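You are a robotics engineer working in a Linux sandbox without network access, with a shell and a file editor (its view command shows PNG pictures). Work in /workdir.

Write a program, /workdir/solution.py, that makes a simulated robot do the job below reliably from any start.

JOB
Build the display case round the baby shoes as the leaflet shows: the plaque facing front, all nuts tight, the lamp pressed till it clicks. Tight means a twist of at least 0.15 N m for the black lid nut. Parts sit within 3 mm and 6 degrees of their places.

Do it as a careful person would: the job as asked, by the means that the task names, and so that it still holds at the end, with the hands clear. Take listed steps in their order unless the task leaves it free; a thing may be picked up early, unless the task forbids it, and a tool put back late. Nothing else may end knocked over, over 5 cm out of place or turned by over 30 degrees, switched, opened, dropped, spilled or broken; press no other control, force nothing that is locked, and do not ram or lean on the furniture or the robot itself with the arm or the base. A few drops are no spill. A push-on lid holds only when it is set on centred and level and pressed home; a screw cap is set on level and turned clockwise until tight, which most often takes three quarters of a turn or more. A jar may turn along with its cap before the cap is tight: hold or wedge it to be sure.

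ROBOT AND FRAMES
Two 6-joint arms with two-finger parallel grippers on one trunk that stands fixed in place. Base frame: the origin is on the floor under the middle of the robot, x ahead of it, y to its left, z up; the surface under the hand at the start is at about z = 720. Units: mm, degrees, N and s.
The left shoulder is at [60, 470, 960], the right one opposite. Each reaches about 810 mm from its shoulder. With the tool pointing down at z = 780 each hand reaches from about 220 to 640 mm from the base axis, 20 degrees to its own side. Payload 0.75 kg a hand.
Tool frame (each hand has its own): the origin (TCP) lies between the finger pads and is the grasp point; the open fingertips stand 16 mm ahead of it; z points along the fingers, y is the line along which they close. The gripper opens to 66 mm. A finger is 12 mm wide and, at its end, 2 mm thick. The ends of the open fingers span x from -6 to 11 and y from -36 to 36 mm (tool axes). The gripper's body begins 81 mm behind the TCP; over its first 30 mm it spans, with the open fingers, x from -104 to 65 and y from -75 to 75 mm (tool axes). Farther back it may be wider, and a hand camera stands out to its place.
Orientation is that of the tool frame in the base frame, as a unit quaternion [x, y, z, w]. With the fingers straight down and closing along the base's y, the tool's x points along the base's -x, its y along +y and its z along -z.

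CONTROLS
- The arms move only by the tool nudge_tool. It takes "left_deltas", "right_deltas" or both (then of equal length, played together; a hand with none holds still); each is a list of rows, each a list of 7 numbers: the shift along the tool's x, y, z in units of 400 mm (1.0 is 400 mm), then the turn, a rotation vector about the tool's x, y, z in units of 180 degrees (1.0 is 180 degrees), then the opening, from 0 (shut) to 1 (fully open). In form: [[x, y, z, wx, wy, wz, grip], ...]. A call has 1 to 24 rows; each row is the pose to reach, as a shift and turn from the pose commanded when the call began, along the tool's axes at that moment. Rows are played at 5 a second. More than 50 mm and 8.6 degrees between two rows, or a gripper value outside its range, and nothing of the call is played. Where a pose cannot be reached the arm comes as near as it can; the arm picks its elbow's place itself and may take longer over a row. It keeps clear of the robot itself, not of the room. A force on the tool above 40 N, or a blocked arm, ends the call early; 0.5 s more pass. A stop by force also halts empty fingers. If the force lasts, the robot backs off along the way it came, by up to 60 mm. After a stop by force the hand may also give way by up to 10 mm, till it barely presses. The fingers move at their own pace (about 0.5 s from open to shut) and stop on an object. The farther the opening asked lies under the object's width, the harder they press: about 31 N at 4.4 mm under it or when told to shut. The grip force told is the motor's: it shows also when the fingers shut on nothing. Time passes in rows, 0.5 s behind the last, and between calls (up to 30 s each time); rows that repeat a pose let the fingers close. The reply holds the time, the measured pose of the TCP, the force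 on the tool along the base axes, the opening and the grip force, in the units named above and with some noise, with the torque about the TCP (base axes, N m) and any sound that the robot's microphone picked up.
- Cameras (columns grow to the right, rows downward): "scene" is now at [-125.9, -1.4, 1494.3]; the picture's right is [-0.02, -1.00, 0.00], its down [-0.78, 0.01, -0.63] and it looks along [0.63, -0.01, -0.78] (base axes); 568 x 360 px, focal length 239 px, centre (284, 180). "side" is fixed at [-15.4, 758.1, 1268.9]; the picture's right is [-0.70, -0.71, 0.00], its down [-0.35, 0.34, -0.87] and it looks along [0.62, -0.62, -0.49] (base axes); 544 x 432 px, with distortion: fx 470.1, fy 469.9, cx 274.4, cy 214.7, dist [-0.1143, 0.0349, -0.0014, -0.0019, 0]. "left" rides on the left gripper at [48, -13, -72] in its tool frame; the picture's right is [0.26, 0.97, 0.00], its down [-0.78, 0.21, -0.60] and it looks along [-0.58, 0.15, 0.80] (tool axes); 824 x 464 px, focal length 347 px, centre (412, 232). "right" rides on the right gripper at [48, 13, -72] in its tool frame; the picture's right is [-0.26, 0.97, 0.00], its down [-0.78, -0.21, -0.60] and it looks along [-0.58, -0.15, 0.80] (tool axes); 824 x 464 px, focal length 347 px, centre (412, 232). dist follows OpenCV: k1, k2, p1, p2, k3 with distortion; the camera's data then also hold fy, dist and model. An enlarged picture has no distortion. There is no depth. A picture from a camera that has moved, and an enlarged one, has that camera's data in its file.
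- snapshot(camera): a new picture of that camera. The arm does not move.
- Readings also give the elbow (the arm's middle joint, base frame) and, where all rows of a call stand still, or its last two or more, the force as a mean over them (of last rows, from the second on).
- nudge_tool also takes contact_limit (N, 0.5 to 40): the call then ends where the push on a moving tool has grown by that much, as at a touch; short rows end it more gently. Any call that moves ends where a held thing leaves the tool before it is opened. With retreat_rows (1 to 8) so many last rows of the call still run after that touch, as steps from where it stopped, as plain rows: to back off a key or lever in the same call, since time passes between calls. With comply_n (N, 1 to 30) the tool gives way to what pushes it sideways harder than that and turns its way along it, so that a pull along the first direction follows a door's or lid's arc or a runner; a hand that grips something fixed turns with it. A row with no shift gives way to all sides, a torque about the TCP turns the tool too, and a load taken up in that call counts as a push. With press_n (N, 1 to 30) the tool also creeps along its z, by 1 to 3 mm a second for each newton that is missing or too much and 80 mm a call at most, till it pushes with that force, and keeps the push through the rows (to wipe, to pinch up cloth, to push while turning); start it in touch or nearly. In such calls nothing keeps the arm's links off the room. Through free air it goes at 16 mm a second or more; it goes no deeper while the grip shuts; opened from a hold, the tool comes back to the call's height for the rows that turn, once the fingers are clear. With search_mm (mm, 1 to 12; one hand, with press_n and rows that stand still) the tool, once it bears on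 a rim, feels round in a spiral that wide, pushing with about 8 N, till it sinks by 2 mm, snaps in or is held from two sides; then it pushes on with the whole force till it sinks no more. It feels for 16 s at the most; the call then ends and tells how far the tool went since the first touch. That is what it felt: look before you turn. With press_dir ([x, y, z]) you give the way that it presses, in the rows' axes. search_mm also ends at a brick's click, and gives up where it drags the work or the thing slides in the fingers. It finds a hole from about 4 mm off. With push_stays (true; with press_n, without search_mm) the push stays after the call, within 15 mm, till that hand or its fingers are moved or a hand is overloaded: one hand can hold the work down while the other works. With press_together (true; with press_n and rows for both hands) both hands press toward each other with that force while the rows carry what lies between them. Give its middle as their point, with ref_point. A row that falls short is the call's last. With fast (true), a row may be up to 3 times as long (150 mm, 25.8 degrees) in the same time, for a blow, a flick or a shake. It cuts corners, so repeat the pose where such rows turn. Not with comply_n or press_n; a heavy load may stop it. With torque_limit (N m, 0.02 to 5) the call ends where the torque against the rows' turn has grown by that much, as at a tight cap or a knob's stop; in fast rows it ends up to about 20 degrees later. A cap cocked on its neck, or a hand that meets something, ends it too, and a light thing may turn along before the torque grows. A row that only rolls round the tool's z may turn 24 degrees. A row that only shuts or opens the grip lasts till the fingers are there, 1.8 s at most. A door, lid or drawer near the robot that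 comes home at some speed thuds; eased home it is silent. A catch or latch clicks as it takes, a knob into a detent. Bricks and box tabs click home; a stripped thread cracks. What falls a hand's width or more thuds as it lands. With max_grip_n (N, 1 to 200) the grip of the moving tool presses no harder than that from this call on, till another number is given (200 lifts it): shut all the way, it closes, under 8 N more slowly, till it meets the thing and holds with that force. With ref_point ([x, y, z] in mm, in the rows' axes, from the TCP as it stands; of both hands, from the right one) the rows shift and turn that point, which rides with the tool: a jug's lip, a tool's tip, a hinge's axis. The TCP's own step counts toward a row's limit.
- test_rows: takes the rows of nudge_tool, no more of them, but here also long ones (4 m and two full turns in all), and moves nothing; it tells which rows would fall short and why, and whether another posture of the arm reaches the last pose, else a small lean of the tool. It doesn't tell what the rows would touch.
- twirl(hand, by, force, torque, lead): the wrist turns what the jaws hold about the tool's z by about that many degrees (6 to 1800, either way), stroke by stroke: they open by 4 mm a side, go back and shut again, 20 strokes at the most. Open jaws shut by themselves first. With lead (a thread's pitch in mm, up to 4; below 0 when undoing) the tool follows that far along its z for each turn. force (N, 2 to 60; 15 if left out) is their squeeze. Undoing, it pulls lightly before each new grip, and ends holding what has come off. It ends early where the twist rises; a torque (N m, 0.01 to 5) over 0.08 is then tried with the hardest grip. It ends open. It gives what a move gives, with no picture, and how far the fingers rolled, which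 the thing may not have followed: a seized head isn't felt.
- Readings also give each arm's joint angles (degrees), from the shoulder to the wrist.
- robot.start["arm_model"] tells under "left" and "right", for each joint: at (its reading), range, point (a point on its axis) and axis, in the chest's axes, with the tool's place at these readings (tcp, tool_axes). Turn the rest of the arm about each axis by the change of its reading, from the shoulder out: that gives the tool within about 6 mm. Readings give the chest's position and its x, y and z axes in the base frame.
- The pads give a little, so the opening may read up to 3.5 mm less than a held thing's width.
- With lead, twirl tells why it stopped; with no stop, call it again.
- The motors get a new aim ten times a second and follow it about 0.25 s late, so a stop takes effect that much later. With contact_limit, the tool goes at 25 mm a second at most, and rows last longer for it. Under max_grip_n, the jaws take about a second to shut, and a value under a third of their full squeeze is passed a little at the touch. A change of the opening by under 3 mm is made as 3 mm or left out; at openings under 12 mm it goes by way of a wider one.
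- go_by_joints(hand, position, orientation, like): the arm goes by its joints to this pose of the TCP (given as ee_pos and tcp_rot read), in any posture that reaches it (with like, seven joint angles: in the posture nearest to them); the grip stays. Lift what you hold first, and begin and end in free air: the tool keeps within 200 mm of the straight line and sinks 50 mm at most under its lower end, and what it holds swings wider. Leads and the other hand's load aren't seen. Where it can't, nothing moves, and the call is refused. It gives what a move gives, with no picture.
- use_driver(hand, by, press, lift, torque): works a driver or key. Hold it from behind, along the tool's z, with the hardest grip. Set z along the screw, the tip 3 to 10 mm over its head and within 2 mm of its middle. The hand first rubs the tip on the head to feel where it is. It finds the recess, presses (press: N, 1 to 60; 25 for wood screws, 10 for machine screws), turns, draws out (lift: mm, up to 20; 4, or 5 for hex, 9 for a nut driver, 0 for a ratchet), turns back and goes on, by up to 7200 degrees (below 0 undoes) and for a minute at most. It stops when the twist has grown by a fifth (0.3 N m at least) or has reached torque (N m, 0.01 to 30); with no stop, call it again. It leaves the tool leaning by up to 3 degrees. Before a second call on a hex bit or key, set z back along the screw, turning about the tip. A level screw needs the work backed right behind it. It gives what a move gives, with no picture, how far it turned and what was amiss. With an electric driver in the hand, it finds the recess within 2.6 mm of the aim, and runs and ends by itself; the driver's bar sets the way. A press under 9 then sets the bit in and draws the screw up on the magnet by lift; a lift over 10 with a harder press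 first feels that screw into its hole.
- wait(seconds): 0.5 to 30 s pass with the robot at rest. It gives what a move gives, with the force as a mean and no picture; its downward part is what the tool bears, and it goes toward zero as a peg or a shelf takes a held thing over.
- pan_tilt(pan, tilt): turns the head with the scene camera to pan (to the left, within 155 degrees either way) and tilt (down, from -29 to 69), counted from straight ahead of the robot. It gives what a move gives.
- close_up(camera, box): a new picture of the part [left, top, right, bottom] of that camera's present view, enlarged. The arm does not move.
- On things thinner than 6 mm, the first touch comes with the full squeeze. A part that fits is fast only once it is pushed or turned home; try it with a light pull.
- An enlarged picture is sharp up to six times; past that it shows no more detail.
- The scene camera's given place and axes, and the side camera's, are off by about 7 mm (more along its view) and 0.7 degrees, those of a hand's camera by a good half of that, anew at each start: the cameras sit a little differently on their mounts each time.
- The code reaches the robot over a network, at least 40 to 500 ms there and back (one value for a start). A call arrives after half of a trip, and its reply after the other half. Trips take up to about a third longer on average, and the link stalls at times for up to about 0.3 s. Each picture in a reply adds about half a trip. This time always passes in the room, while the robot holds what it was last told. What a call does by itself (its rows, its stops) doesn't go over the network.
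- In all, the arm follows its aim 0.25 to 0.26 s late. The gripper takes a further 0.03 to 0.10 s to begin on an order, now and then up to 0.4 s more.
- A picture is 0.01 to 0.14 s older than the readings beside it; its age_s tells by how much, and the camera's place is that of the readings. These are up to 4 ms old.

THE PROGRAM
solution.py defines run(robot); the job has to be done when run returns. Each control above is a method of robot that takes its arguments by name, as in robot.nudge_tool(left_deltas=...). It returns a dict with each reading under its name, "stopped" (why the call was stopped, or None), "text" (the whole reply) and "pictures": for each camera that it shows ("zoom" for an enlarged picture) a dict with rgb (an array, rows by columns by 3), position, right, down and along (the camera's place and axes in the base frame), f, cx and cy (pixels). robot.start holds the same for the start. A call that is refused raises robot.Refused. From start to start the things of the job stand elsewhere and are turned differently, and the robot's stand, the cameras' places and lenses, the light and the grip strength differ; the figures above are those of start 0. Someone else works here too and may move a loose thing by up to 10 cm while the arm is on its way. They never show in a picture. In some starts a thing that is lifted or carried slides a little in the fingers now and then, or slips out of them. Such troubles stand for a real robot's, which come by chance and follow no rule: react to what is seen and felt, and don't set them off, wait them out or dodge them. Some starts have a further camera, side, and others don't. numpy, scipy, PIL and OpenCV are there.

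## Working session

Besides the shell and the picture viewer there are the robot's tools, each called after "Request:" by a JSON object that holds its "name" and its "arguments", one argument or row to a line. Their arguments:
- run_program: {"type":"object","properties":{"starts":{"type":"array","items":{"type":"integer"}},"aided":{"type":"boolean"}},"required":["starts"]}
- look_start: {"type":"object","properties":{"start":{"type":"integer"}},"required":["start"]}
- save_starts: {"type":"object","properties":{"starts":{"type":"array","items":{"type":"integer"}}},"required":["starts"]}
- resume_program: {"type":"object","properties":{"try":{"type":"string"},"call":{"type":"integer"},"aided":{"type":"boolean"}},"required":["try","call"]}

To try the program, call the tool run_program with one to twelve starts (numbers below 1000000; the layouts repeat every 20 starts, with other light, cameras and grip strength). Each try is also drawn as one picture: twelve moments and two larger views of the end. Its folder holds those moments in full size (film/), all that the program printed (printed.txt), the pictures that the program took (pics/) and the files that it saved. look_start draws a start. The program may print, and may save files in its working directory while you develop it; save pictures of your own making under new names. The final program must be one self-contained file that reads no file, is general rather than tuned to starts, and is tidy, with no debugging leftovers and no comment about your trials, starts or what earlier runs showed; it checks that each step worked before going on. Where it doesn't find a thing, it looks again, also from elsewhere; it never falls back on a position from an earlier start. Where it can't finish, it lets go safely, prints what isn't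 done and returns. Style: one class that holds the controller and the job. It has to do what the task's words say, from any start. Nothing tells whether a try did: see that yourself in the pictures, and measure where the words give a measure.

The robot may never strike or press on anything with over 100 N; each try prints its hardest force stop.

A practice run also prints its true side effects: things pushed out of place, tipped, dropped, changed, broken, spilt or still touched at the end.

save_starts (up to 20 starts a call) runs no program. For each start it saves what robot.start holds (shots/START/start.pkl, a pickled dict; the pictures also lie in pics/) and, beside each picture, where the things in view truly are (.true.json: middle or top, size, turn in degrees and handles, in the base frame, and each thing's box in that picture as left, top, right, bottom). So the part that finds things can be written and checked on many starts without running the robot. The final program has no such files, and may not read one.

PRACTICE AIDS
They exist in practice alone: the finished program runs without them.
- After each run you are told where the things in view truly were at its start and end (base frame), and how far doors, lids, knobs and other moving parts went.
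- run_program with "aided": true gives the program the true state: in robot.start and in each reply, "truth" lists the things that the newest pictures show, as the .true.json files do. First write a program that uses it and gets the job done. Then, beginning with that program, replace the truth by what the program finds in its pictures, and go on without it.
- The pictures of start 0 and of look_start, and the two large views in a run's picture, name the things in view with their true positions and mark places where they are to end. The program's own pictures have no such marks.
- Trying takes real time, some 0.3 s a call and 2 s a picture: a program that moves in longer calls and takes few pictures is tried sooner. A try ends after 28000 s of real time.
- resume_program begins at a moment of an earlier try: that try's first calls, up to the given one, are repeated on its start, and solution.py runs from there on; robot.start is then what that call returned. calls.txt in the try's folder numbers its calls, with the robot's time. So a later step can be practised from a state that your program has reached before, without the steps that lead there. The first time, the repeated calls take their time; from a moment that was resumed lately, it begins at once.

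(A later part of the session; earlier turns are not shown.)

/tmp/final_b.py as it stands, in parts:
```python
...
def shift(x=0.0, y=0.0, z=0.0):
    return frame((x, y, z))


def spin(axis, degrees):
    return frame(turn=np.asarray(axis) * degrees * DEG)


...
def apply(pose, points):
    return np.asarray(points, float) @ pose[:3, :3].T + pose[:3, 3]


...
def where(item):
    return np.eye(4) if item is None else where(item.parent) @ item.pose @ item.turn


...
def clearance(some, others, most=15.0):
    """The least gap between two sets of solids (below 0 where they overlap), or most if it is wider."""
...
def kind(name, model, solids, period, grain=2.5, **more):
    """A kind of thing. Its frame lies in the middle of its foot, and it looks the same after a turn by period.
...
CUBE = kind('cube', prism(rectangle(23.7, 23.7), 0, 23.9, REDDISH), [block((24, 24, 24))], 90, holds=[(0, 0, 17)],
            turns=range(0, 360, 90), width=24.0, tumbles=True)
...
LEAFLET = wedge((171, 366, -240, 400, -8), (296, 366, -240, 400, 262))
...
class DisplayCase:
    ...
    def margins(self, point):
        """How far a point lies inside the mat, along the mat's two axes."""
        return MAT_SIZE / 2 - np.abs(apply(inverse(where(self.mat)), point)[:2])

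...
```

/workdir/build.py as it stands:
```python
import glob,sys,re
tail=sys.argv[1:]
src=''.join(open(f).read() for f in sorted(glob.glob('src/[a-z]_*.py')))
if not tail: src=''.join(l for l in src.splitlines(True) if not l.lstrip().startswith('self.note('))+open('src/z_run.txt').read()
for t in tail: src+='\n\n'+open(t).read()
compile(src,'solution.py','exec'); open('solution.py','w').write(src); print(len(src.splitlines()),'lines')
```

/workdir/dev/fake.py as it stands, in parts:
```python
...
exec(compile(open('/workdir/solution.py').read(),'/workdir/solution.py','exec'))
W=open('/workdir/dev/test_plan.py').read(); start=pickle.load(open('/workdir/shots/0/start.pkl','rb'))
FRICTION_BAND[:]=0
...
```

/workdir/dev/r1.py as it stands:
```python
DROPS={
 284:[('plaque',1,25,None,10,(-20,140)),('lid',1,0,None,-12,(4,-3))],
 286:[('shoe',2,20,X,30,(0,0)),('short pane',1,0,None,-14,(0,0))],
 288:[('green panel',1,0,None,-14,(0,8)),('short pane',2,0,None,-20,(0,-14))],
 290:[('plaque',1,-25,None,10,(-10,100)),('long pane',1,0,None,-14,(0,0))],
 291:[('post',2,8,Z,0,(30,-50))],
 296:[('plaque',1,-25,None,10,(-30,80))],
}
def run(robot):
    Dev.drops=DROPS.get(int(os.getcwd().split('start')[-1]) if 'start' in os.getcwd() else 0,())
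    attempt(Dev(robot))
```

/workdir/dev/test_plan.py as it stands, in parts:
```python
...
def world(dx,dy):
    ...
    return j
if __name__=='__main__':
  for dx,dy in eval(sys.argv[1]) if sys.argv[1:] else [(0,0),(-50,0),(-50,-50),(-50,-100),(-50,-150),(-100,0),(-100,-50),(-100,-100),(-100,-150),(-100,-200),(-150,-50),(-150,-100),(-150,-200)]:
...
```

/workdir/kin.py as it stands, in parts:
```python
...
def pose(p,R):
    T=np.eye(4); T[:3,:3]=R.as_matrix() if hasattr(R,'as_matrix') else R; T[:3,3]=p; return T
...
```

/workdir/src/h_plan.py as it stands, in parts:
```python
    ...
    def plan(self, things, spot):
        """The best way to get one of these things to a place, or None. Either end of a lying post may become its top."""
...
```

View /tmp/a.jpg

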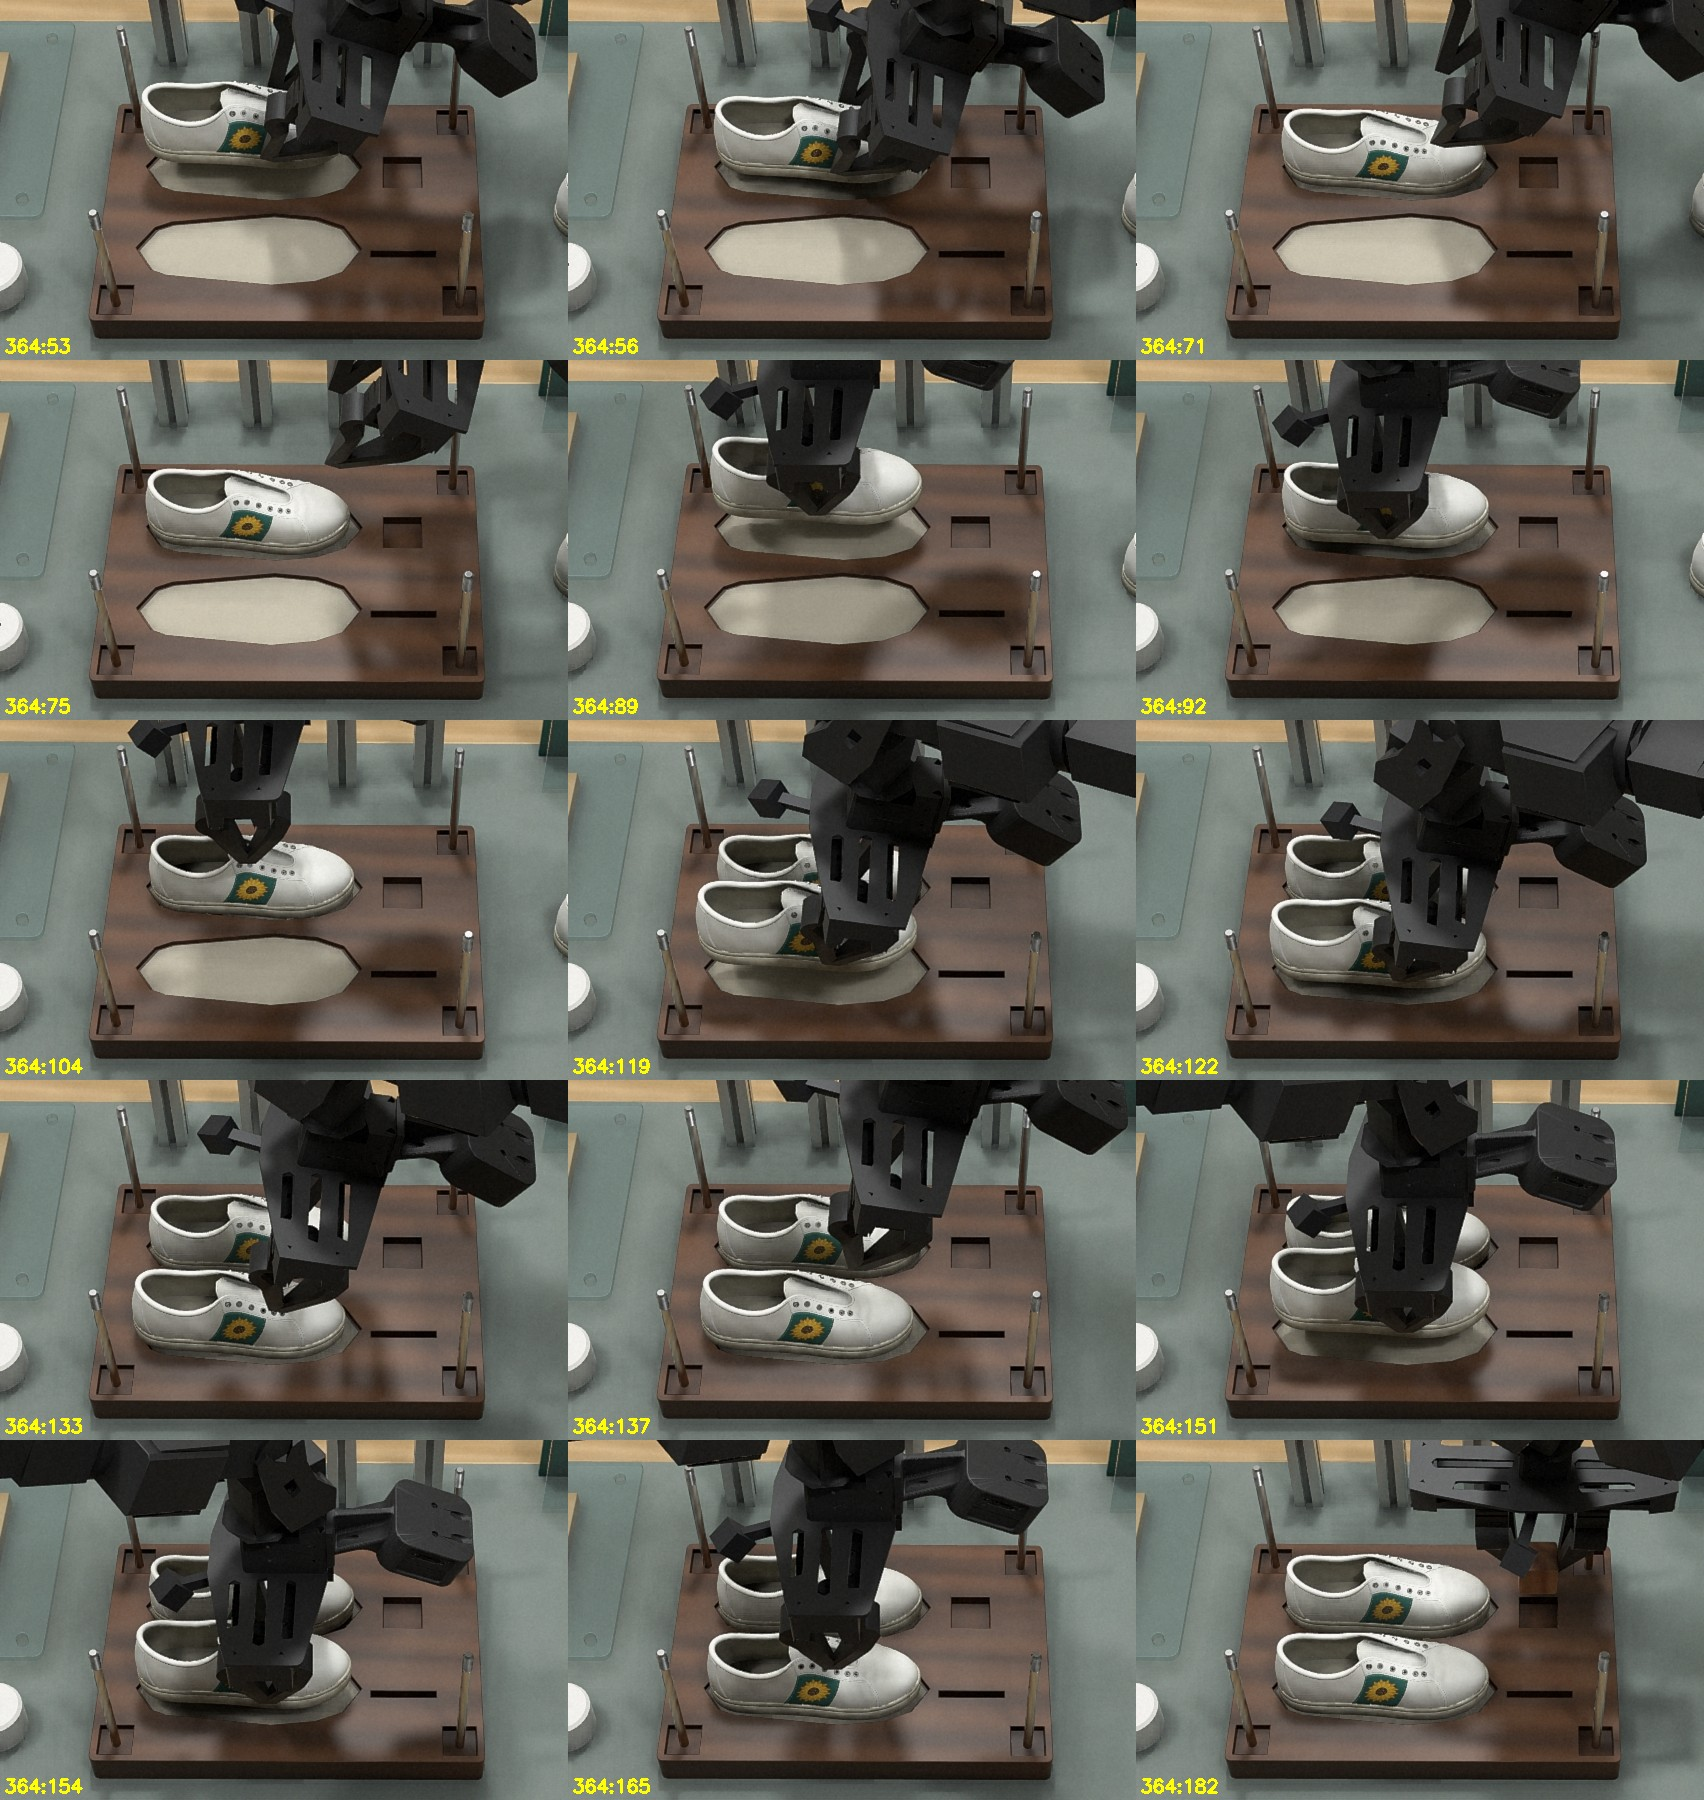

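```bash
cd /workdir && cat runs/0{17,20,21,22,24,27,31,33}_*/printed.txt | grep -E "^Setback" | sort | uniq -c | sort -rn | head -40; ls -d runs/0{17,20,21,22,24,27,31,33}_* | wc -l
cat > /tmp/mca.py <<'EOF'
import sys; A=sys.argv[1:]; sys.argv=sys.argv[:1]
src=open('/workdir/dev/test_plan.py').read(); exec(src[:src.index("if __name__")])
LAY=[(0,0),(-150,-200),(-100,0),(-50,-100),(-100,-50),(-100,-100),(-50,-150),(-150,-50),(-50,-100),(-150,-100),(-100,-50),(-100,-100),(-50,0),(-100,-150),(-100,-200),(-100,-100),(-100,-200),(-150,-100),(-50,-50),(-50,-50)]
def scene(seed,kinds):
    rng=np.random.default_rng(seed)
    lay=LAY[seed%20]; j=world(*lay); spots=[s for st in j.steps for s in st]
    j.area=np.array([[200,-500],[700,600.]])
    def room(t,m=3): return clearance(apply(shift(z=3)@t.pose,t.kind.solids),np.vstack([apply(where(o),o.kind.solids) for o in j.things if o is not t and o is not j.mat]+j.stands+[apply(where(j.mat),LEAFLET)]))>m
    cu=[t for t in j.things if t.kind is CUBE][0]
    for _ in range(50):
        cu.pose=shift(lay[0]+rng.uniform(410,620),lay[1]+rng.uniform(-305,-235),730)@spin(Z,rng.uniform(0,90))
        if room(cu): break
    index=rng.choice([i for i,s in enumerate(spots) if s.kind.name in kinds])
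    for s in spots[:index]:
        ts=[t for t in j.things if t.kind is s.kind and t.parent is None]; t=ts[rng.integers(len(ts))]
        t.parent,t.pose=j.base,s.seats[0]; s.thing=t
    spot=spots[index]; ts=[t for t in j.things if t.kind is spot.kind and t.parent is None]; t=ts[rng.integers(len(ts))]
    home=t.pose
    for _ in range(300):
        a=rng.uniform(0,2*np.pi); r=rng.uniform(45,100)
        t.pose=shift(r*np.cos(a),r*np.sin(a))@home@spin(Z,rng.uniform(-15,15))
        m=j.margins(t.pose[:3,3]).min()
        if t.pose[0,3]<215 or -t.kind.width<m<t.kind.width/2 or t.pose[0,3]<lay[0]+360: continue
        t.pose[2,3]=730 if m>0 else 720
        if room(t): break
    else: return None
    return j,t,[s for s in spots[index:] if s.kind is spot.kind],lay
def play(j,spots):
    out=[]
    for spot in spots:
        for _ in range(4):
            p=j.plan([t for t in j.things if t.parent is None and t.kind is spot.kind],spot)
            if p is None: return out+['NONE']
            out.append(f"{p.arm.name[0]}{'>' if p.passing else ''}{p.cost:.0f}")
            if p.spot is spot: p.thing.parent,p.thing.pose=j.base,p.seat; spot.thing=p.thing; break
            p.thing.pose=where(j.base)@p.seat; out[-1]+='relay'
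        else: return out+['NONE']
    return out
if __name__=='__main__':
  for seed in eval(A[0]):
    s=scene(seed,A[1].split(','))
    if s is None: continue
    j,t,spots,lay=s; t0=time.process_time(); at=t.pose[:3,3].copy(); out=play(j,spots)
    print(seed,lay,t.kind.name,at,at[:2]-where(j.base)[:2,3],' '.join(out),f'{time.process_time()-t0:.0f}s',flush=True)
EOF
(timeout 420 python3 /tmp/mca.py "range(0,2000)" post,cube,shoe > /tmp/mca_a.txt &) ; timeout 420 python3 /tmp/mca.py "range(2000,4000)" nut,lamp > /tmp/mca_b.txt; sleep 3; cat /tmp/mca_a.txt /tmp/mca_b.txt | awk '{print $4}' | sort | uniq -c; cat /tmp/mca_a.txt /tmp/mca_b.txt | grep NONE
```

```text
     26 Setback: no nut is found within reach.
     24 Setback: the nut is not where it was.
     24 Setback: no lamp is found within reach.
     19 Setback: the fingers missed the nut.
     15 Setback: no plaque is found within reach.
     13 Setback: the shoe is not where it was.
     12 Setback: dropped on purpose.
     11 Setback: no shoe is found within reach.
      9 Setback: the short pane is not where it was.
      9 Setback: the fingers do not get round the nut.
      7 Setback: the shoe does not sit in its place.
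      6 Setback: the fingers missed the short pane.
      6 Setback: no cube is found within reach.
      5 Setback: the shoe slipped out of the fingers.
      5 Setback: the cube is not where it was.
      5 Setback: no post is found within reach.
      4 Setback: the short pane does not sit in its place.
      4 Setback: the post is not where it was.
      4 Setback: the nut does not go in.
      4 Setback: the base is not in sight.
      3 Setback: the post slipped out of the fingers.
      2 Setback: the short pane slipped out of the fingers.
      2 Setback: the post does not go in.
      2 Setback: the plaque slipped out of the fingers.
      2 Setback: the nut does not get tight.
      2 Setback: the long pane does not sit in its place.
      2 Setback: the lamp is not where it was.
      2 Setback: the base is not where it was.
      1 Setback: the right arm does not reach that far.
      1 Setback: the nut does not sit in its place.
      1 Setback: the long pane does not go in.
      1 Setback: the lid does not go in.
      1 Setback: the left arm does not reach that far.
      1 Setback: the lamp is gone from where it was put.
      1 Setback: the green panel slipped out of the fingers.
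      1 Setback: the green panel is not where it was.
      1 Setback: the green panel does not sit in its place.
      1 Setback: the fingers do not get round the short pane.
      1 Setback: the fingers do not get round the lid.
      1 Setback: the fingers do not get round the green panel.
88
     84 cube
     12 lamp
     39 nut
    310 post
    155 shoe
158 (-50, -50) cube [ 537.7 -306.4  730. ] [  87.7 -356.4] NONE 4s
```

```bash
cd /workdir && python3 build.py dev/log.py dev/r1.py && timeout 400 python3 dev/fake.py 0 0 2; python3 build.py && python3 /tmp/lint.py; cp solution.py /tmp/final_c.py; rm -rf /tmp/src_034; cp -r src /tmp/src_034; diff /tmp/final_b.py /tmp/final_c.py | grep -c '^[<>]'
```

```text
2139 lines
[1361 t1602]   press 20 [-14.6  -4.9  36.    1.7  -4.    0.1] [0, 0, 0] clicks 5
[1366 t1616] END cpu 33.13
The display case is built.
2012 lines
__init__ never called
longest line 142
17
```

Request:
{"name": "run_program", "arguments": {
  "starts": [372,376,377,378,379,380,381,382,383,384,385,386]
}}

```text
start 372: the program ran to its end; ended at 1739 s after 1177 calls; force stops 0; side effects: none; picture: runs/034_start372/film.png
truly, at the start (base frame, mm): baby shoe middle [453.0, -135.0, 754.0], turned -90.0 degrees; baby shoe middle [375.0, -135.0, 754.0], turned -90.0 degrees; cedar cube middle [407.0, -296.0, 742.0], turned 34.0 degrees; brass plaque middle [448.0, -265.0, 746.0], turned -90.0 degrees; grooved corner post middle [595.0, 190.0, 771.0], turned -90.0 degrees; grooved corner post middle [595.0, 130.0, 771.0], turned -90.0 degrees; grooved corner post middle [595.0, 70.0, 771.0], turned -90.0 degrees; grooved corner post middle [595.0, 10.0, 771.0], turned -90.0 degrees; green back panel middle [618.0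, -170.0, 768.0], turned -90.0 degrees; long clear pane middle [583.0, -170.0, 768.0], turned -90.0 degrees; short clear pane middle [548.0, -170.0, 768.0], turned -90.0 degrees; short clear pane middle [513.0, -170.0, 768.0], turned -90.0 degrees; clear case lid middle [528.0, 380.0, 751.0], turned -90.0 degrees; black lid nut middle [378.0, 492.0, 736.0], turned -90.0 degrees; black lid nut middle [394.0, 453.0, 736.0], turned -144.0 degrees; black lid nut middle [378.0, 386.0, 736.0], turned -90.0 degrees
truly, at the end (base frame, mm): baby shoe middle [413.0, 126.0, 772.0], turned -92.0 degrees; baby shoe middle [476.0, 125.0, 772.0], turned -90.0 degrees; cedar cube middle [473.0, 29.0, 756.0], turned 89.0 degrees; brass plaque middle [408.0, 30.0, 760.0], turned -91.0 degrees; grooved corner post middle [514.0, -5.0, 788.0], turned -91.0 degrees; grooved corner post middle [516.0, 204.0, 788.0], turned 180.0 degrees; grooved corner post middle [374.0, -4.0, 788.0], turned -91.0 degrees; grooved corner post middle [376.0, 206.0, 788.0], turned 0.0 degrees; green back panel middle [515.0, 100.0, 790.0], turned -91.0 degrees; long clear pane middle [375.0, 102.0, 790.0], turned -90.0 degrees; short clear pane middle [444.0, -5.0, 790.0], turned 180.0 degrees; short clear pane middle [446.0, 205.0, 790.0], turned 179.0 degrees; clear case lid middle [444.0, 100.0, 837.0], turned -90.0 degrees; black lid nut middle [376.0, 206.0, 839.0], turned -166.0 degrees; black lid nut middle [374.0, -4.0, 839.0], turned 157.0 degrees; black lid nut middle [514.0, -5.0, 839.0], turned 1.0 degrees
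The display case is built.

start 376: the program ran to its end; ended at 1624 s after 1100 calls; force stops 0; side effects: none; picture: runs/034_start376/film.png
truly, at the start (base frame, mm): baby shoe middle [403.0, -335.0, 754.0], turned -90.0 degrees; baby shoe middle [325.0, -335.0, 754.0], turned -90.0 degrees; cedar cube middle [329.0, -506.0, 742.0], turned 45.0 degrees; brass plaque middle [398.0, -465.0, 746.0], turned -90.0 degrees; grooved corner post middle [545.0, -10.0, 771.0], turned -90.0 degrees; grooved corner post middle [545.0, -70.0, 771.0], turned -90.0 degrees; grooved corner post middle [545.0, -130.0, 771.0], turned -90.0 degrees; grooved corner post middle [545.0, -190.0, 771.0], turned -90.0 degrees; green back panel middle [568.0, -370.0, 768.0], turned -90.0 degrees; long clear pane middle [533.0, -370.0, 768.0], turned -90.0 degrees; short clear pane middle [498.0, -370.0, 768.0], turned -90.0 degrees; short clear pane middle [463.0, -370.0, 768.0], turned -90.0 degrees; clear case lid middle [478.0, 180.0, 751.0], turned -90.0 degrees; black lid nut middle [328.0, 292.0, 736.0], turned -90.0 degrees; black lid nut middle [328.0, 239.0, 736.0], turned -90.0 degrees; black lid nut middle [328.0, 186.0, 736.0], turned -90.0 degrees
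truly, at the end (base frame, mm): baby shoe middle [366.0, -73.0, 772.0], turned -90.0 degrees; baby shoe middle [429.0, -74.0, 772.0], turned -91.0 degrees; cedar cube middle [424.0, -171.0, 756.0], turned 180.0 degrees; brass plaque middle [360.0, -171.0, 760.0], turned -91.0 degrees; grooved corner post middle [328.0, 6.0, 788.0], turned -89.0 degrees; grooved corner post middle [327.0, -204.0, 788.0], turned 180.0 degrees; grooved corner post middle [468.0, 5.0, 788.0], turned -90.0 degrees; grooved corner post middle [466.0, -205.0, 788.0], turned -91.0 degrees; green back panel middle [467.0, -100.0, 790.0], turned -91.0 degrees; long clear pane middle [328.0, -100.0, 790.0], turned -90.0 degrees; short clear pane middle [397.0, -205.0, 790.0], turned 180.0 degrees; short clear pane middle [399.0, 6.0, 790.0], turned -1.0 degrees; clear case lid middle [398.0, -100.0, 837.0], turned -90.0 degrees; black lid nut middle [468.0, 5.0, 839.0], turned 15.0 degrees; black lid nut middle [328.0, 6.0, 839.0], turned -134.0 degrees; black lid nut middle [326.0, -204.0, 839.0], turned -136.0 degrees
Setback: the plaque does not sit in its place.
Setback: the nut is not where it was.
The display case is built.

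start 377: the program ran to its end; ended at 1587 s after 1097 calls; force stops 0; side effects: none; picture: runs/034_start377/film.png
truly, at the start (base frame, mm): baby shoe middle [353.0, -235.0, 754.0], turned -90.0 degrees; baby shoe middle [275.0, -235.0, 754.0], turned -90.0 degrees; cedar cube middle [468.0, -130.0, 742.0], turned -86.0 degrees; brass plaque middle [348.0, -365.0, 746.0], turned -90.0 degrees; grooved corner post middle [495.0, 90.0, 771.0], turned -90.0 degrees; grooved corner post middle [495.0, 30.0, 771.0], turned -90.0 degrees; grooved corner post middle [495.0, -30.0, 771.0], turned -90.0 degrees; grooved corner post middle [495.0, -90.0, 771.0], turned -90.0 degrees; green back panel middle [518.0, -270.0, 768.0], turned -90.0 degrees; long clear pane middle [483.0, -270.0, 768.0], turned -90.0 degrees; short clear pane middle [448.0, -270.0, 768.0], turned -90.0 degrees; short clear pane middle [413.0, -270.0, 768.0], turned -90.0 degrees; clear case lid middle [428.0, 280.0, 751.0], turned -90.0 degrees; black lid nut middle [278.0, 392.0, 736.0], turned -90.0 degrees; black lid nut middle [278.0, 339.0, 736.0], turned -90.0 degrees; black lid nut middle [278.0, 286.0, 736.0], turned -90.0 degrees
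truly, at the end (base frame, mm): baby shoe middle [314.0, 27.0, 772.0], turned -91.0 degrees; baby shoe middle [378.0, 26.0, 772.0], turned -91.0 degrees; cedar cube middle [373.0, -71.0, 756.0], turned 89.0 degrees; brass plaque middle [309.0, -71.0, 760.0], turned -91.0 degrees; grooved corner post middle [417.0, 104.0, 788.0], turned 89.0 degrees; grooved corner post middle [277.0, 106.0, 788.0], turned 90.0 degrees; grooved corner post middle [275.0, -105.0, 788.0], turned 89.0 degrees; grooved corner post middle [415.0, -106.0, 788.0], turned 90.0 degrees; green back panel middle [417.0, 0.0, 790.0], turned 89.0 degrees; long clear pane middle [276.0, 0.0, 790.0], turned -91.0 degrees; short clear pane middle [345.0, -106.0, 790.0], turned 179.0 degrees; short clear pane middle [347.0, 105.0, 790.0], turned 179.0 degrees; clear case lid middle [347.0, -1.0, 837.0], turned -91.0 degrees; black lid nut middle [415.0, -106.0, 839.0], turned -9.0 degrees; black lid nut middle [275.0, -104.0, 839.0], turned 34.0 degrees; black lid nut middle [277.0, 106.0, 839.0], turned -131.0 degrees
The display case is built.

start 378: the program ran to its end; ended at 1892 s after 1362 calls; force stops 0; side effects: none; picture: runs/034_start378/film.png
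truly, at the start (base frame, mm): baby shoe middle [453.0, -185.0, 754.0], turned -90.0 degrees; baby shoe middle [375.0, -185.0, 754.0], turned -90.0 degrees; cedar cube middle [510.0, -334.0, 742.0], turned 21.0 degrees; brass plaque middle [448.0, -315.0, 746.0], turned -90.0 degrees; grooved corner post middle [595.0, 140.0, 771.0], turned -90.0 degrees; grooved corner post middle [595.0, 80.0, 771.0], turned -90.0 degrees; grooved corner post middle [595.0, 20.0, 771.0], turned -90.0 degrees; grooved corner post middle [595.0, -40.0, 771.0], turned -90.0 degrees; green back panel middle [618.0, -220.0, 768.0], turned -90.0 degrees; long clear pane middle [583.0, -220.0, 768.0], turned -90.0 degrees; short clear pane middle [548.0, -220.0, 768.0], turned -90.0 degrees; short clear pane middle [513.0, -220.0, 768.0], turned -90.0 degrees; clear case lid middle [528.0, 330.0, 751.0], turned -90.0 degrees; black lid nut middle [367.0, 459.0, 736.0], turned 21.0 degrees; black lid nut middle [383.0, 398.0, 736.0], turned 100.0 degrees; black lid nut middle [365.0, 352.0, 736.0], turned 19.0 degrees
truly, at the end (base frame, mm): baby shoe middle [414.0, 79.0, 772.0], turned -91.0 degrees; baby shoe middle [478.0, 78.0, 772.0], turned -91.0 degrees; cedar cube middle [473.0, -19.0, 756.0], turned -91.0 degrees; brass plaque middle [409.0, -19.0, 760.0], turned -90.0 degrees; grooved corner post middle [515.0, -54.0, 788.0], turned -90.0 degrees; grooved corner post middle [516.0, 157.0, 788.0], turned 180.0 degrees; grooved corner post middle [376.0, 157.0, 788.0], turned -90.0 degrees; grooved corner post middle [375.0, -53.0, 788.0], turned -91.0 degrees; green back panel middle [515.0, 51.0, 790.0], turned -90.0 degrees; long clear pane middle [376.0, 52.0, 790.0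], turned -90.0 degrees; short clear pane middle [445.0, -54.0, 790.0], turned 0.0 degrees; short clear pane middle [447.0, 157.0, 790.0], turned 180.0 degrees; clear case lid middle [445.0, 52.0, 837.0], turned -90.0 degrees; black lid nut middle [375.0, -53.0, 839.0], turned 82.0 degrees; black lid nut middle [515.0, -53.0, 839.0], turned -126.0 degrees; black lid nut middle [376.0, 157.0, 839.0], turned -41.0 degrees
Setback: the lid does not go in.
The display case is built.

start 379: the program ran to its end; ended at 1821 s after 1124 calls; force stops 0; side effects: none; picture: runs/034_start379/film.png
truly, at the start (base frame, mm): baby shoe middle [453.0, -185.0, 754.0], turned -90.0 degrees; baby shoe middle [375.0, -185.0, 754.0], turned -90.0 degrees; cedar cube middle [296.0, -295.0, 732.0], turned 68.0 degrees; brass plaque middle [448.0, -315.0, 746.0], turned -90.0 degrees; grooved corner post middle [595.0, 140.0, 771.0], turned -90.0 degrees; grooved corner post middle [595.0, 80.0, 771.0], turned -90.0 degrees; grooved corner post middle [595.0, 20.0, 771.0], turned -90.0 degrees; grooved corner post middle [595.0, -40.0, 771.0], turned -90.0 degrees; green back panel middle [618.0, -220.0, 768.0], turned -90.0 degrees; long clear pane middle [583.0, -220.0, 768.0], turned -90.0 degrees; short clear pane middle [548.0, -220.0, 768.0], turned -90.0 degrees; short clear pane middle [513.0, -220.0, 768.0], turned -90.0 degrees; clear case lid middle [528.0, 330.0, 751.0], turned -90.0 degrees; black lid nut middle [378.0, 442.0, 736.0], turned -90.0 degrees; black lid nut middle [378.0, 389.0, 736.0], turned -90.0 degrees; black lid nut middle [395.0, 333.0, 736.0], turned 71.0 degrees
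truly, at the end (base frame, mm): baby shoe middle [416.0, 77.0, 772.0], turned -90.0 degrees; baby shoe middle [480.0, 78.0, 772.0], turned -90.0 degrees; cedar cube middle [475.0, -20.0, 756.0], turned -90.0 degrees; brass plaque middle [412.0, -20.0, 760.0], turned -90.0 degrees; grooved corner post middle [517.0, 155.0, 788.0], turned 178.0 degrees; grooved corner post middle [377.0, -55.0, 788.0], turned 179.0 degrees; grooved corner post middle [377.0, 156.0, 788.0], turned -90.0 degrees; grooved corner post middle [517.0, -55.0, 788.0], turned 0.0 degrees; green back panel middle [517.0, 50.0, 790.0], turned -90.0 degrees; long clear pane middle [377.0, 51.0, 790.0], turned -90.0 degrees; short clear pane middle [448.0, -54.0, 790.0], turned -180.0 degrees; short clear pane middle [447.0, 156.0, 790.0], turned 180.0 degrees; clear case lid middle [448.0, 50.0, 837.0], turned -90.0 degrees; black lid nut middle [377.0, 155.0, 839.0], turned 179.0 degrees; black lid nut middle [517.0, -55.0, 839.0], turned 37.0 degrees; black lid nut middle [377.0, -55.0, 839.0], turned -143.0 degrees
Setback: the shoe does not sit in its place.
Setback: the post slipped out of the fingers.
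The display case is built.

start 380: the program ran to its end; ended at 2340 s after 1354 calls; force stops 0; side effects: none; picture: runs/034_start380/film.png
truly, at the start (base frame, mm): baby shoe middle [503.0, -135.0, 754.0], turned -90.0 degrees; baby shoe middle [425.0, -135.0, 754.0], turned -90.0 degrees; cedar cube middle [548.0, -289.0, 742.0], turned 58.0 degrees; brass plaque middle [498.0, -265.0, 746.0], turned -90.0 degrees; grooved corner post middle [645.0, 190.0, 771.0], turned -90.0 degrees; grooved corner post middle [645.0, 130.0, 771.0], turned -90.0 degrees; grooved corner post middle [645.0, 70.0, 771.0], turned -90.0 degrees; grooved corner post middle [645.0, 10.0, 771.0], turned -90.0 degrees; green back panel middle [668.0, -170.0, 768.0], turned -90.0 degrees; long clear pane middle [633.0, -170.0, 768.0], turned -90.0 degrees; short clear pane middle [598.0, -170.0, 768.0], turned -90.0 degrees; short clear pane middle [563.0, -170.0, 768.0], turned -90.0 degrees; clear case lid middle [578.0, 380.0, 751.0], turned -90.0 degrees; black lid nut middle [428.0, 492.0, 736.0], turned -90.0 degrees; black lid nut middle [428.0, 439.0, 736.0], turned -90.0 degrees; black lid nut middle [428.0, 386.0, 736.0], turned -90.0 degrees
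truly, at the end (base frame, mm): baby shoe middle [466.0, 120.0, 772.0], turned -96.0 degrees; baby shoe middle [528.0, 113.0, 772.0], turned -96.0 degrees; cedar cube middle [514.0, 17.0, 756.0], turned 173.0 degrees; brass plaque middle [451.0, 24.0, 760.0], turned -97.0 degrees; grooved corner post middle [576.0, 186.0, 788.0], turned 173.0 degrees; grooved corner post middle [412.0, -6.0, 788.0], turned -99.0 degrees; grooved corner post middle [552.0, -22.0, 788.0], turned -97.0 degrees; grooved corner post middle [436.0, 203.0, 788.0], turned -6.0 degrees; green back panel middle [563.0, 83.0, 790.0], turned -97.0 degrees; long clear pane middle [424.0, 99.0, 790.0], turned -96.0 degrees; short clear pane middle [483.0, -14.0, 790.0], turned 174.0 degrees; short clear pane middle [505.0, 195.0, 790.0], turned -6.0 degrees; clear case lid middle [493.0, 90.0, 837.0], turned -96.0 degrees; black lid nut middle [436.0, 202.0, 839.0], turned -154.0 degrees; black lid nut middle [412.0, -6.0, 839.0], turned -35.0 degrees; black lid nut middle [551.0, -22.0, 839.0], turned -6.0 degrees
The display case is built.

start 381: the program ran to its end; ended at 1518 s after 1085 calls; force stops 0; side effects: none; picture: runs/034_start381/film.png
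truly, at the start (base frame, mm): baby shoe middle [353.0, -335.0, 754.0], turned -90.0 degrees; baby shoe middle [275.0, -335.0, 754.0], turned -90.0 degrees; cedar cube middle [312.0, -487.0, 742.0], turned -80.0 degrees; brass plaque middle [348.0, -465.0, 746.0], turned -90.0 degrees; grooved corner post middle [495.0, -10.0, 771.0], turned -90.0 degrees; grooved corner post middle [495.0, -70.0, 771.0], turned -90.0 degrees; grooved corner post middle [495.0, -130.0, 771.0], turned -90.0 degrees; grooved corner post middle [495.0, -190.0, 771.0], turned -90.0 degrees; green back panel middle [518.0, -370.0, 768.0], turned -90.0 degrees; long clear pane middle [483.0, -370.0, 768.0], turned -90.0 degrees; short clear pane middle [448.0, -370.0, 768.0], turned -90.0 degrees; short clear pane middle [413.0, -370.0, 768.0], turned -90.0 degrees; clear case lid middle [428.0, 180.0, 751.0], turned -90.0 degrees; black lid nut middle [278.0, 292.0, 736.0], turned -90.0 degrees; black lid nut middle [278.0, 239.0, 736.0], turned -90.0 degrees; black lid nut middle [278.0, 186.0, 736.0], turned -90.0 degrees
truly, at the end (base frame, mm): baby shoe middle [315.0, -73.0, 772.0], turned -90.0 degrees; baby shoe middle [379.0, -74.0, 772.0], turned -90.0 degrees; cedar cube middle [374.0, -171.0, 756.0], turned 0.0 degrees; brass plaque middle [310.0, -172.0, 760.0], turned -90.0 degrees; grooved corner post middle [276.0, 5.0, 788.0], turned -180.0 degrees; grooved corner post middle [276.0, -205.0, 788.0], turned 90.0 degrees; grooved corner post middle [416.0, 4.0, 788.0], turned -90.0 degrees; grooved corner post middle [416.0, -205.0, 788.0], turned -91.0 degrees; green back panel middle [416.0, -100.0, 790.0], turned -90.0 degrees; long clear pane middle [276.0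, -100.0, 790.0], turned -90.0 degrees; short clear pane middle [347.0, -205.0, 790.0], turned -180.0 degrees; short clear pane middle [346.0, 4.0, 790.0], turned 180.0 degrees; clear case lid middle [346.0, -101.0, 837.0], turned 90.0 degrees; black lid nut middle [416.0, 5.0, 839.0], turned 32.0 degrees; black lid nut middle [276.0, -206.0, 839.0], turned 21.0 degrees; black lid nut middle [276.0, 4.0, 839.0], turned -143.0 degrees
Setback: the shoe is not where it was.
The display case is built.

start 382: the program ran to its end; ended at 1766 s after 1130 calls; force stops 0; side effects: none; picture: runs/034_start382/film.png
truly, at the start (base frame, mm): baby shoe middle [403.0, -135.0, 754.0], turned -90.0 degrees; baby shoe middle [325.0, -135.0, 754.0], turned -90.0 degrees; cedar cube middle [512.0, -348.0, 732.0], turned -161.0 degrees; brass plaque middle [398.0, -265.0, 746.0], turned -90.0 degrees; grooved corner post middle [545.0, 190.0, 771.0], turned -90.0 degrees; grooved corner post middle [545.0, 130.0, 771.0], turned -90.0 degrees; grooved corner post middle [545.0, 70.0, 771.0], turned -90.0 degrees; grooved corner post middle [545.0, 10.0, 771.0], turned -90.0 degrees; green back panel middle [568.0, -170.0, 768.0], turned -90.0 degrees; long clear pane middle [533.0, -170.0, 768.0], turned -90.0 degrees; short clear pane middle [498.0, -170.0, 768.0], turned -90.0 degrees; short clear pane middle [463.0, -170.0, 768.0], turned -90.0 degrees; clear case lid middle [478.0, 380.0, 751.0], turned -90.0 degrees; black lid nut middle [312.0, 496.0, 736.0], turned -107.0 degrees; black lid nut middle [328.0, 439.0, 736.0], turned -90.0 degrees; black lid nut middle [328.0, 386.0, 736.0], turned -90.0 degrees
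truly, at the end (base frame, mm): baby shoe middle [365.0, 128.0, 772.0], turned -90.0 degrees; baby shoe middle [429.0, 125.0, 772.0], turned -90.0 degrees; cedar cube middle [425.0, 29.0, 756.0], turned 40.0 degrees; brass plaque middle [361.0, 29.0, 760.0], turned -90.0 degrees; grooved corner post middle [467.0, -6.0, 788.0], turned -90.0 degrees; grooved corner post middle [467.0, 205.0, 788.0], turned 90.0 degrees; grooved corner post middle [327.0, -5.0, 788.0], turned -91.0 degrees; grooved corner post middle [327.0, 205.0, 788.0], turned 90.0 degrees; green back panel middle [467.0, 99.0, 790.0], turned -90.0 degrees; long clear pane middle [327.0, 101.0, 790.0], turned -90.0 degrees; short clear pane middle [397.0, -5.0, 790.0], turned 0.0 degrees; short clear pane middle [398.0, 205.0, 790.0], turned 180.0 degrees; clear case lid middle [397.0, 100.0, 837.0], turned -90.0 degrees; black lid nut middle [327.0, 205.0, 839.0], turned -179.0 degrees; black lid nut middle [326.0, -5.0, 839.0], turned -175.0 degrees; black lid nut middle [467.0, 205.0, 839.0], turned -132.0 degrees
The display case is built.

start 383: the program ran to its end; ended at 2073 s after 1146 calls; force stops 0; side effects: none; picture: runs/034_start383/film.png
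truly, at the start (base frame, mm): baby shoe middle [437.0, -237.0, 754.0], turned 88.0 degrees; baby shoe middle [375.0, -235.0, 754.0], turned -90.0 degrees; cedar cube middle [510.0, -446.0, 732.0], turned 17.0 degrees; brass plaque middle [448.0, -365.0, 746.0], turned -90.0 degrees; grooved corner post middle [595.0, 90.0, 771.0], turned -90.0 degrees; grooved corner post middle [595.0, 30.0, 771.0], turned -90.0 degrees; grooved corner post middle [595.0, -30.0, 771.0], turned -90.0 degrees; grooved corner post middle [595.0, -90.0, 771.0], turned -90.0 degrees; green back panel middle [618.0, -270.0, 768.0], turned -90.0 degrees; long clear pane middle [583.0, -270.0, 768.0], turned -90.0 degrees; short clear pane middle [548.0, -270.0, 768.0], turned -90.0 degrees; short clear pane middle [513.0, -270.0, 768.0], turned -90.0 degrees; clear case lid middle [528.0, 280.0, 751.0], turned -90.0 degrees; black lid nut middle [378.0, 392.0, 736.0], turned -90.0 degrees; black lid nut middle [378.0, 339.0, 736.0], turned -90.0 degrees; black lid nut middle [378.0, 286.0, 736.0], turned -90.0 degrees
truly, at the end (base frame, mm): baby shoe middle [480.0, 27.0, 772.0], turned -90.0 degrees; baby shoe middle [416.0, 27.0, 772.0], turned -90.0 degrees; cedar cube middle [476.0, -70.0, 756.0], turned 0.0 degrees; brass plaque middle [412.0, -70.0, 760.0], turned -90.0 degrees; grooved corner post middle [518.0, 105.0, 788.0], turned -179.0 degrees; grooved corner post middle [378.0, -105.0, 788.0], turned 180.0 degrees; grooved corner post middle [378.0, 105.0, 788.0], turned 1.0 degrees; grooved corner post middle [518.0, -105.0, 788.0], turned 0.0 degrees; green back panel middle [518.0, 1.0, 790.0], turned -90.0 degrees; long clear pane middle [378.0, 0.0, 790.0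], turned -90.0 degrees; short clear pane middle [449.0, -104.0, 790.0], turned -180.0 degrees; short clear pane middle [448.0, 106.0, 790.0], turned 0.0 degrees; clear case lid middle [449.0, 0.0, 837.0], turned 90.0 degrees; black lid nut middle [378.0, -104.0, 839.0], turned -14.0 degrees; black lid nut middle [378.0, 106.0, 839.0], turned -147.0 degrees; black lid nut middle [518.0, 106.0, 839.0], turned 76.0 degrees
Setback: the shoe does not sit in its place.
Setback: the shoe does not sit in its place.
Setback: the post slipped out of the fingers.
The display case is built.

start 384: the program ran to its end; ended at 1736 s after 1065 calls; force stops 0; side effects: none; picture: runs/034_start384/film.png
truly, at the start (base frame, mm): baby shoe middle [403.0, -185.0, 754.0], turned -90.0 degrees; baby shoe middle [325.0, -185.0, 754.0], turned -90.0 degrees; cedar cube middle [345.0, -338.0, 742.0], turned 73.0 degrees; brass plaque middle [398.0, -315.0, 746.0], turned -90.0 degrees; grooved corner post middle [545.0, 140.0, 771.0], turned -90.0 degrees; grooved corner post middle [545.0, 80.0, 771.0], turned -90.0 degrees; grooved corner post middle [545.0, 20.0, 771.0], turned -90.0 degrees; grooved corner post middle [545.0, -40.0, 771.0], turned -90.0 degrees; green back panel middle [568.0, -220.0, 768.0], turned -90.0 degrees; long clear pane middle [533.0, -220.0, 768.0], turned -90.0 degrees; short clear pane middle [498.0, -220.0, 768.0], turned -90.0 degrees; short clear pane middle [463.0, -220.0, 768.0], turned -90.0 degrees; clear case lid middle [478.0, 330.0, 751.0], turned -90.0 degrees; black lid nut middle [328.0, 442.0, 736.0], turned -90.0 degrees; black lid nut middle [328.0, 389.0, 736.0], turned -90.0 degrees; black lid nut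 middle [313.0, 333.0, 736.0], turned 171.0 degrees
truly, at the end (base frame, mm): baby shoe middle [365.0, 76.0, 772.0], turned -90.0 degrees; baby shoe middle [427.0, 76.0, 772.0], turned -90.0 degrees; cedar cube middle [426.0, -20.0, 756.0], turned -90.0 degrees; brass plaque middle [361.0, -20.0, 760.0], turned -90.0 degrees; grooved corner post middle [468.0, -54.0, 788.0], turned -90.0 degrees; grooved corner post middle [466.0, 156.0, 788.0], turned -180.0 degrees; grooved corner post middle [326.0, 155.0, 788.0], turned 1.0 degrees; grooved corner post middle [328.0, -55.0, 788.0], turned -90.0 degrees; green back panel middle [467.0, 51.0, 790.0], turned -90.0 degrees; long clear pane middle [328.0, 50.0, 790.0], turned 90.0 degrees; short clear pane middle [398.0, -54.0, 790.0], turned -180.0 degrees; short clear pane middle [397.0, 155.0, 790.0], turned -180.0 degrees; clear case lid middle [397.0, 51.0, 837.0], turned -89.0 degrees; black lid nut middle [326.0, 155.0, 839.0], turned -177.0 degrees; black lid nut middle [327.0, -55.0, 839.0], turned 48.0 degrees; black lid nut middle [467.0, -54.0, 839.0], turned -80.0 degrees
The display case is built.

start 385: the program ran to its end; ended at 1813 s after 1073 calls; force stops 0; side effects: none; picture: runs/034_start385/film.png
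truly, at the start (base frame, mm): baby shoe middle [403.0, -235.0, 754.0], turned -90.0 degrees; baby shoe middle [325.0, -235.0, 754.0], turned -90.0 degrees; cedar cube middle [453.0, -402.0, 742.0], turned 21.0 degrees; brass plaque middle [398.0, -365.0, 746.0], turned -90.0 degrees; grooved corner post middle [545.0, 90.0, 771.0], turned -90.0 degrees; grooved corner post middle [545.0, 30.0, 771.0], turned -90.0 degrees; grooved corner post middle [545.0, -30.0, 771.0], turned -90.0 degrees; grooved corner post middle [545.0, -90.0, 771.0], turned -90.0 degrees; green back panel middle [568.0, -270.0, 768.0], turned -90.0 degrees; long clear pane middle [533.0, -270.0, 768.0], turned -90.0 degrees; short clear pane middle [498.0, -270.0, 768.0], turned -90.0 degrees; short clear pane middle [463.0, -270.0, 768.0], turned -90.0 degrees; clear case lid middle [478.0, 280.0, 751.0], turned -90.0 degrees; black lid nut middle [325.0, 373.0, 736.0], turned -90.0 degrees; black lid nut middle [328.0, 339.0, 736.0], turned -90.0 degrees; black lid nut middle [322.0, 300.0, 736.0], turned -135.0 degrees
truly, at the end (base frame, mm): baby shoe middle [366.0, 28.0, 772.0], turned -90.0 degrees; baby shoe middle [429.0, 29.0, 772.0], turned -90.0 degrees; cedar cube middle [426.0, -70.0, 756.0], turned 90.0 degrees; brass plaque middle [361.0, -70.0, 760.0], turned -90.0 degrees; grooved corner post middle [466.0, 107.0, 788.0], turned -179.0 degrees; grooved corner post middle [326.0, 106.0, 788.0], turned 90.0 degrees; grooved corner post middle [327.0, -104.0, 788.0], turned -180.0 degrees; grooved corner post middle [468.0, -103.0, 788.0], turned 0.0 degrees; green back panel middle [467.0, 2.0, 790.0], turned -90.0 degrees; long clear pane middle [327.0, 1.0, 790.0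], turned -90.0 degrees; short clear pane middle [398.0, -103.0, 790.0], turned -180.0 degrees; short clear pane middle [397.0, 106.0, 790.0], turned 0.0 degrees; clear case lid middle [398.0, 1.0, 837.0], turned 90.0 degrees; black lid nut middle [327.0, 106.0, 839.0], turned -164.0 degrees; black lid nut middle [327.0, -104.0, 839.0], turned 48.0 degrees; black lid nut middle [467.0, -103.0, 839.0], turned -58.0 degrees
The display case is built.

start 386: the program ran to its end; ended at 1623 s after 1127 calls; force stops 0; side effects: none; picture: runs/034_start386/film.png
truly, at the start (base frame, mm): baby shoe middle [453.0, -285.0, 754.0], turned -90.0 degrees; baby shoe middle [375.0, -285.0, 754.0], turned -90.0 degrees; cedar cube middle [577.0, -454.0, 742.0], turned -31.0 degrees; brass plaque middle [448.0, -415.0, 746.0], turned -90.0 degrees; grooved corner post middle [595.0, 40.0, 771.0], turned -90.0 degrees; grooved corner post middle [595.0, -20.0, 771.0], turned -90.0 degrees; grooved corner post middle [595.0, -80.0, 771.0], turned -90.0 degrees; grooved corner post middle [595.0, -140.0, 771.0], turned -90.0 degrees; green back panel middle [618.0, -320.0, 768.0], turned -90.0 degrees; long clear pane middle [583.0, -320.0, 768.0], turned -90.0 degrees; short clear pane middle [548.0, -320.0, 768.0], turned -90.0 degrees; short clear pane middle [513.0, -320.0, 768.0], turned -90.0 degrees; clear case lid middle [528.0, 230.0, 751.0], turned -90.0 degrees; black lid nut middle [378.0, 342.0, 736.0], turned -90.0 degrees; black lid nut middle [378.0, 289.0, 736.0], turned -90.0 degrees; black lid nut middle [380.0, 223.0, 736.0], turned 134.0 degrees
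truly, at the end (base frame, mm): baby shoe middle [414.0, -24.0, 772.0], turned -91.0 degrees; baby shoe middle [478.0, -24.0, 772.0], turned -92.0 degrees; cedar cube middle [473.0, -122.0, 756.0], turned -91.0 degrees; brass plaque middle [409.0, -121.0, 760.0], turned -91.0 degrees; grooved corner post middle [517.0, 52.0, 788.0], turned -180.0 degrees; grooved corner post middle [377.0, 55.0, 788.0], turned -92.0 degrees; grooved corner post middle [374.0, -155.0, 788.0], turned 88.0 degrees; grooved corner post middle [513.0, -157.0, 788.0], turned -2.0 degrees; green back panel middle [516.0, -52.0, 790.0], turned -91.0 degrees; long clear pane middle [376.0, -50.0, 790.0], turned -91.0 degrees; short clear pane middle [444.0, -156.0, 790.0], turned 179.0 degrees; short clear pane middle [447.0, 54.0, 790.0], turned 179.0 degrees; clear case lid middle [446.0, -52.0, 837.0], turned -91.0 degrees; black lid nut middle [517.0, 53.0, 839.0], turned 50.0 degrees; black lid nut middle [514.0, -157.0, 839.0], turned -145.0 degrees; black lid nut middle [374.0, -155.0, 839.0], turned -115.0 degrees
The display case is built.
```

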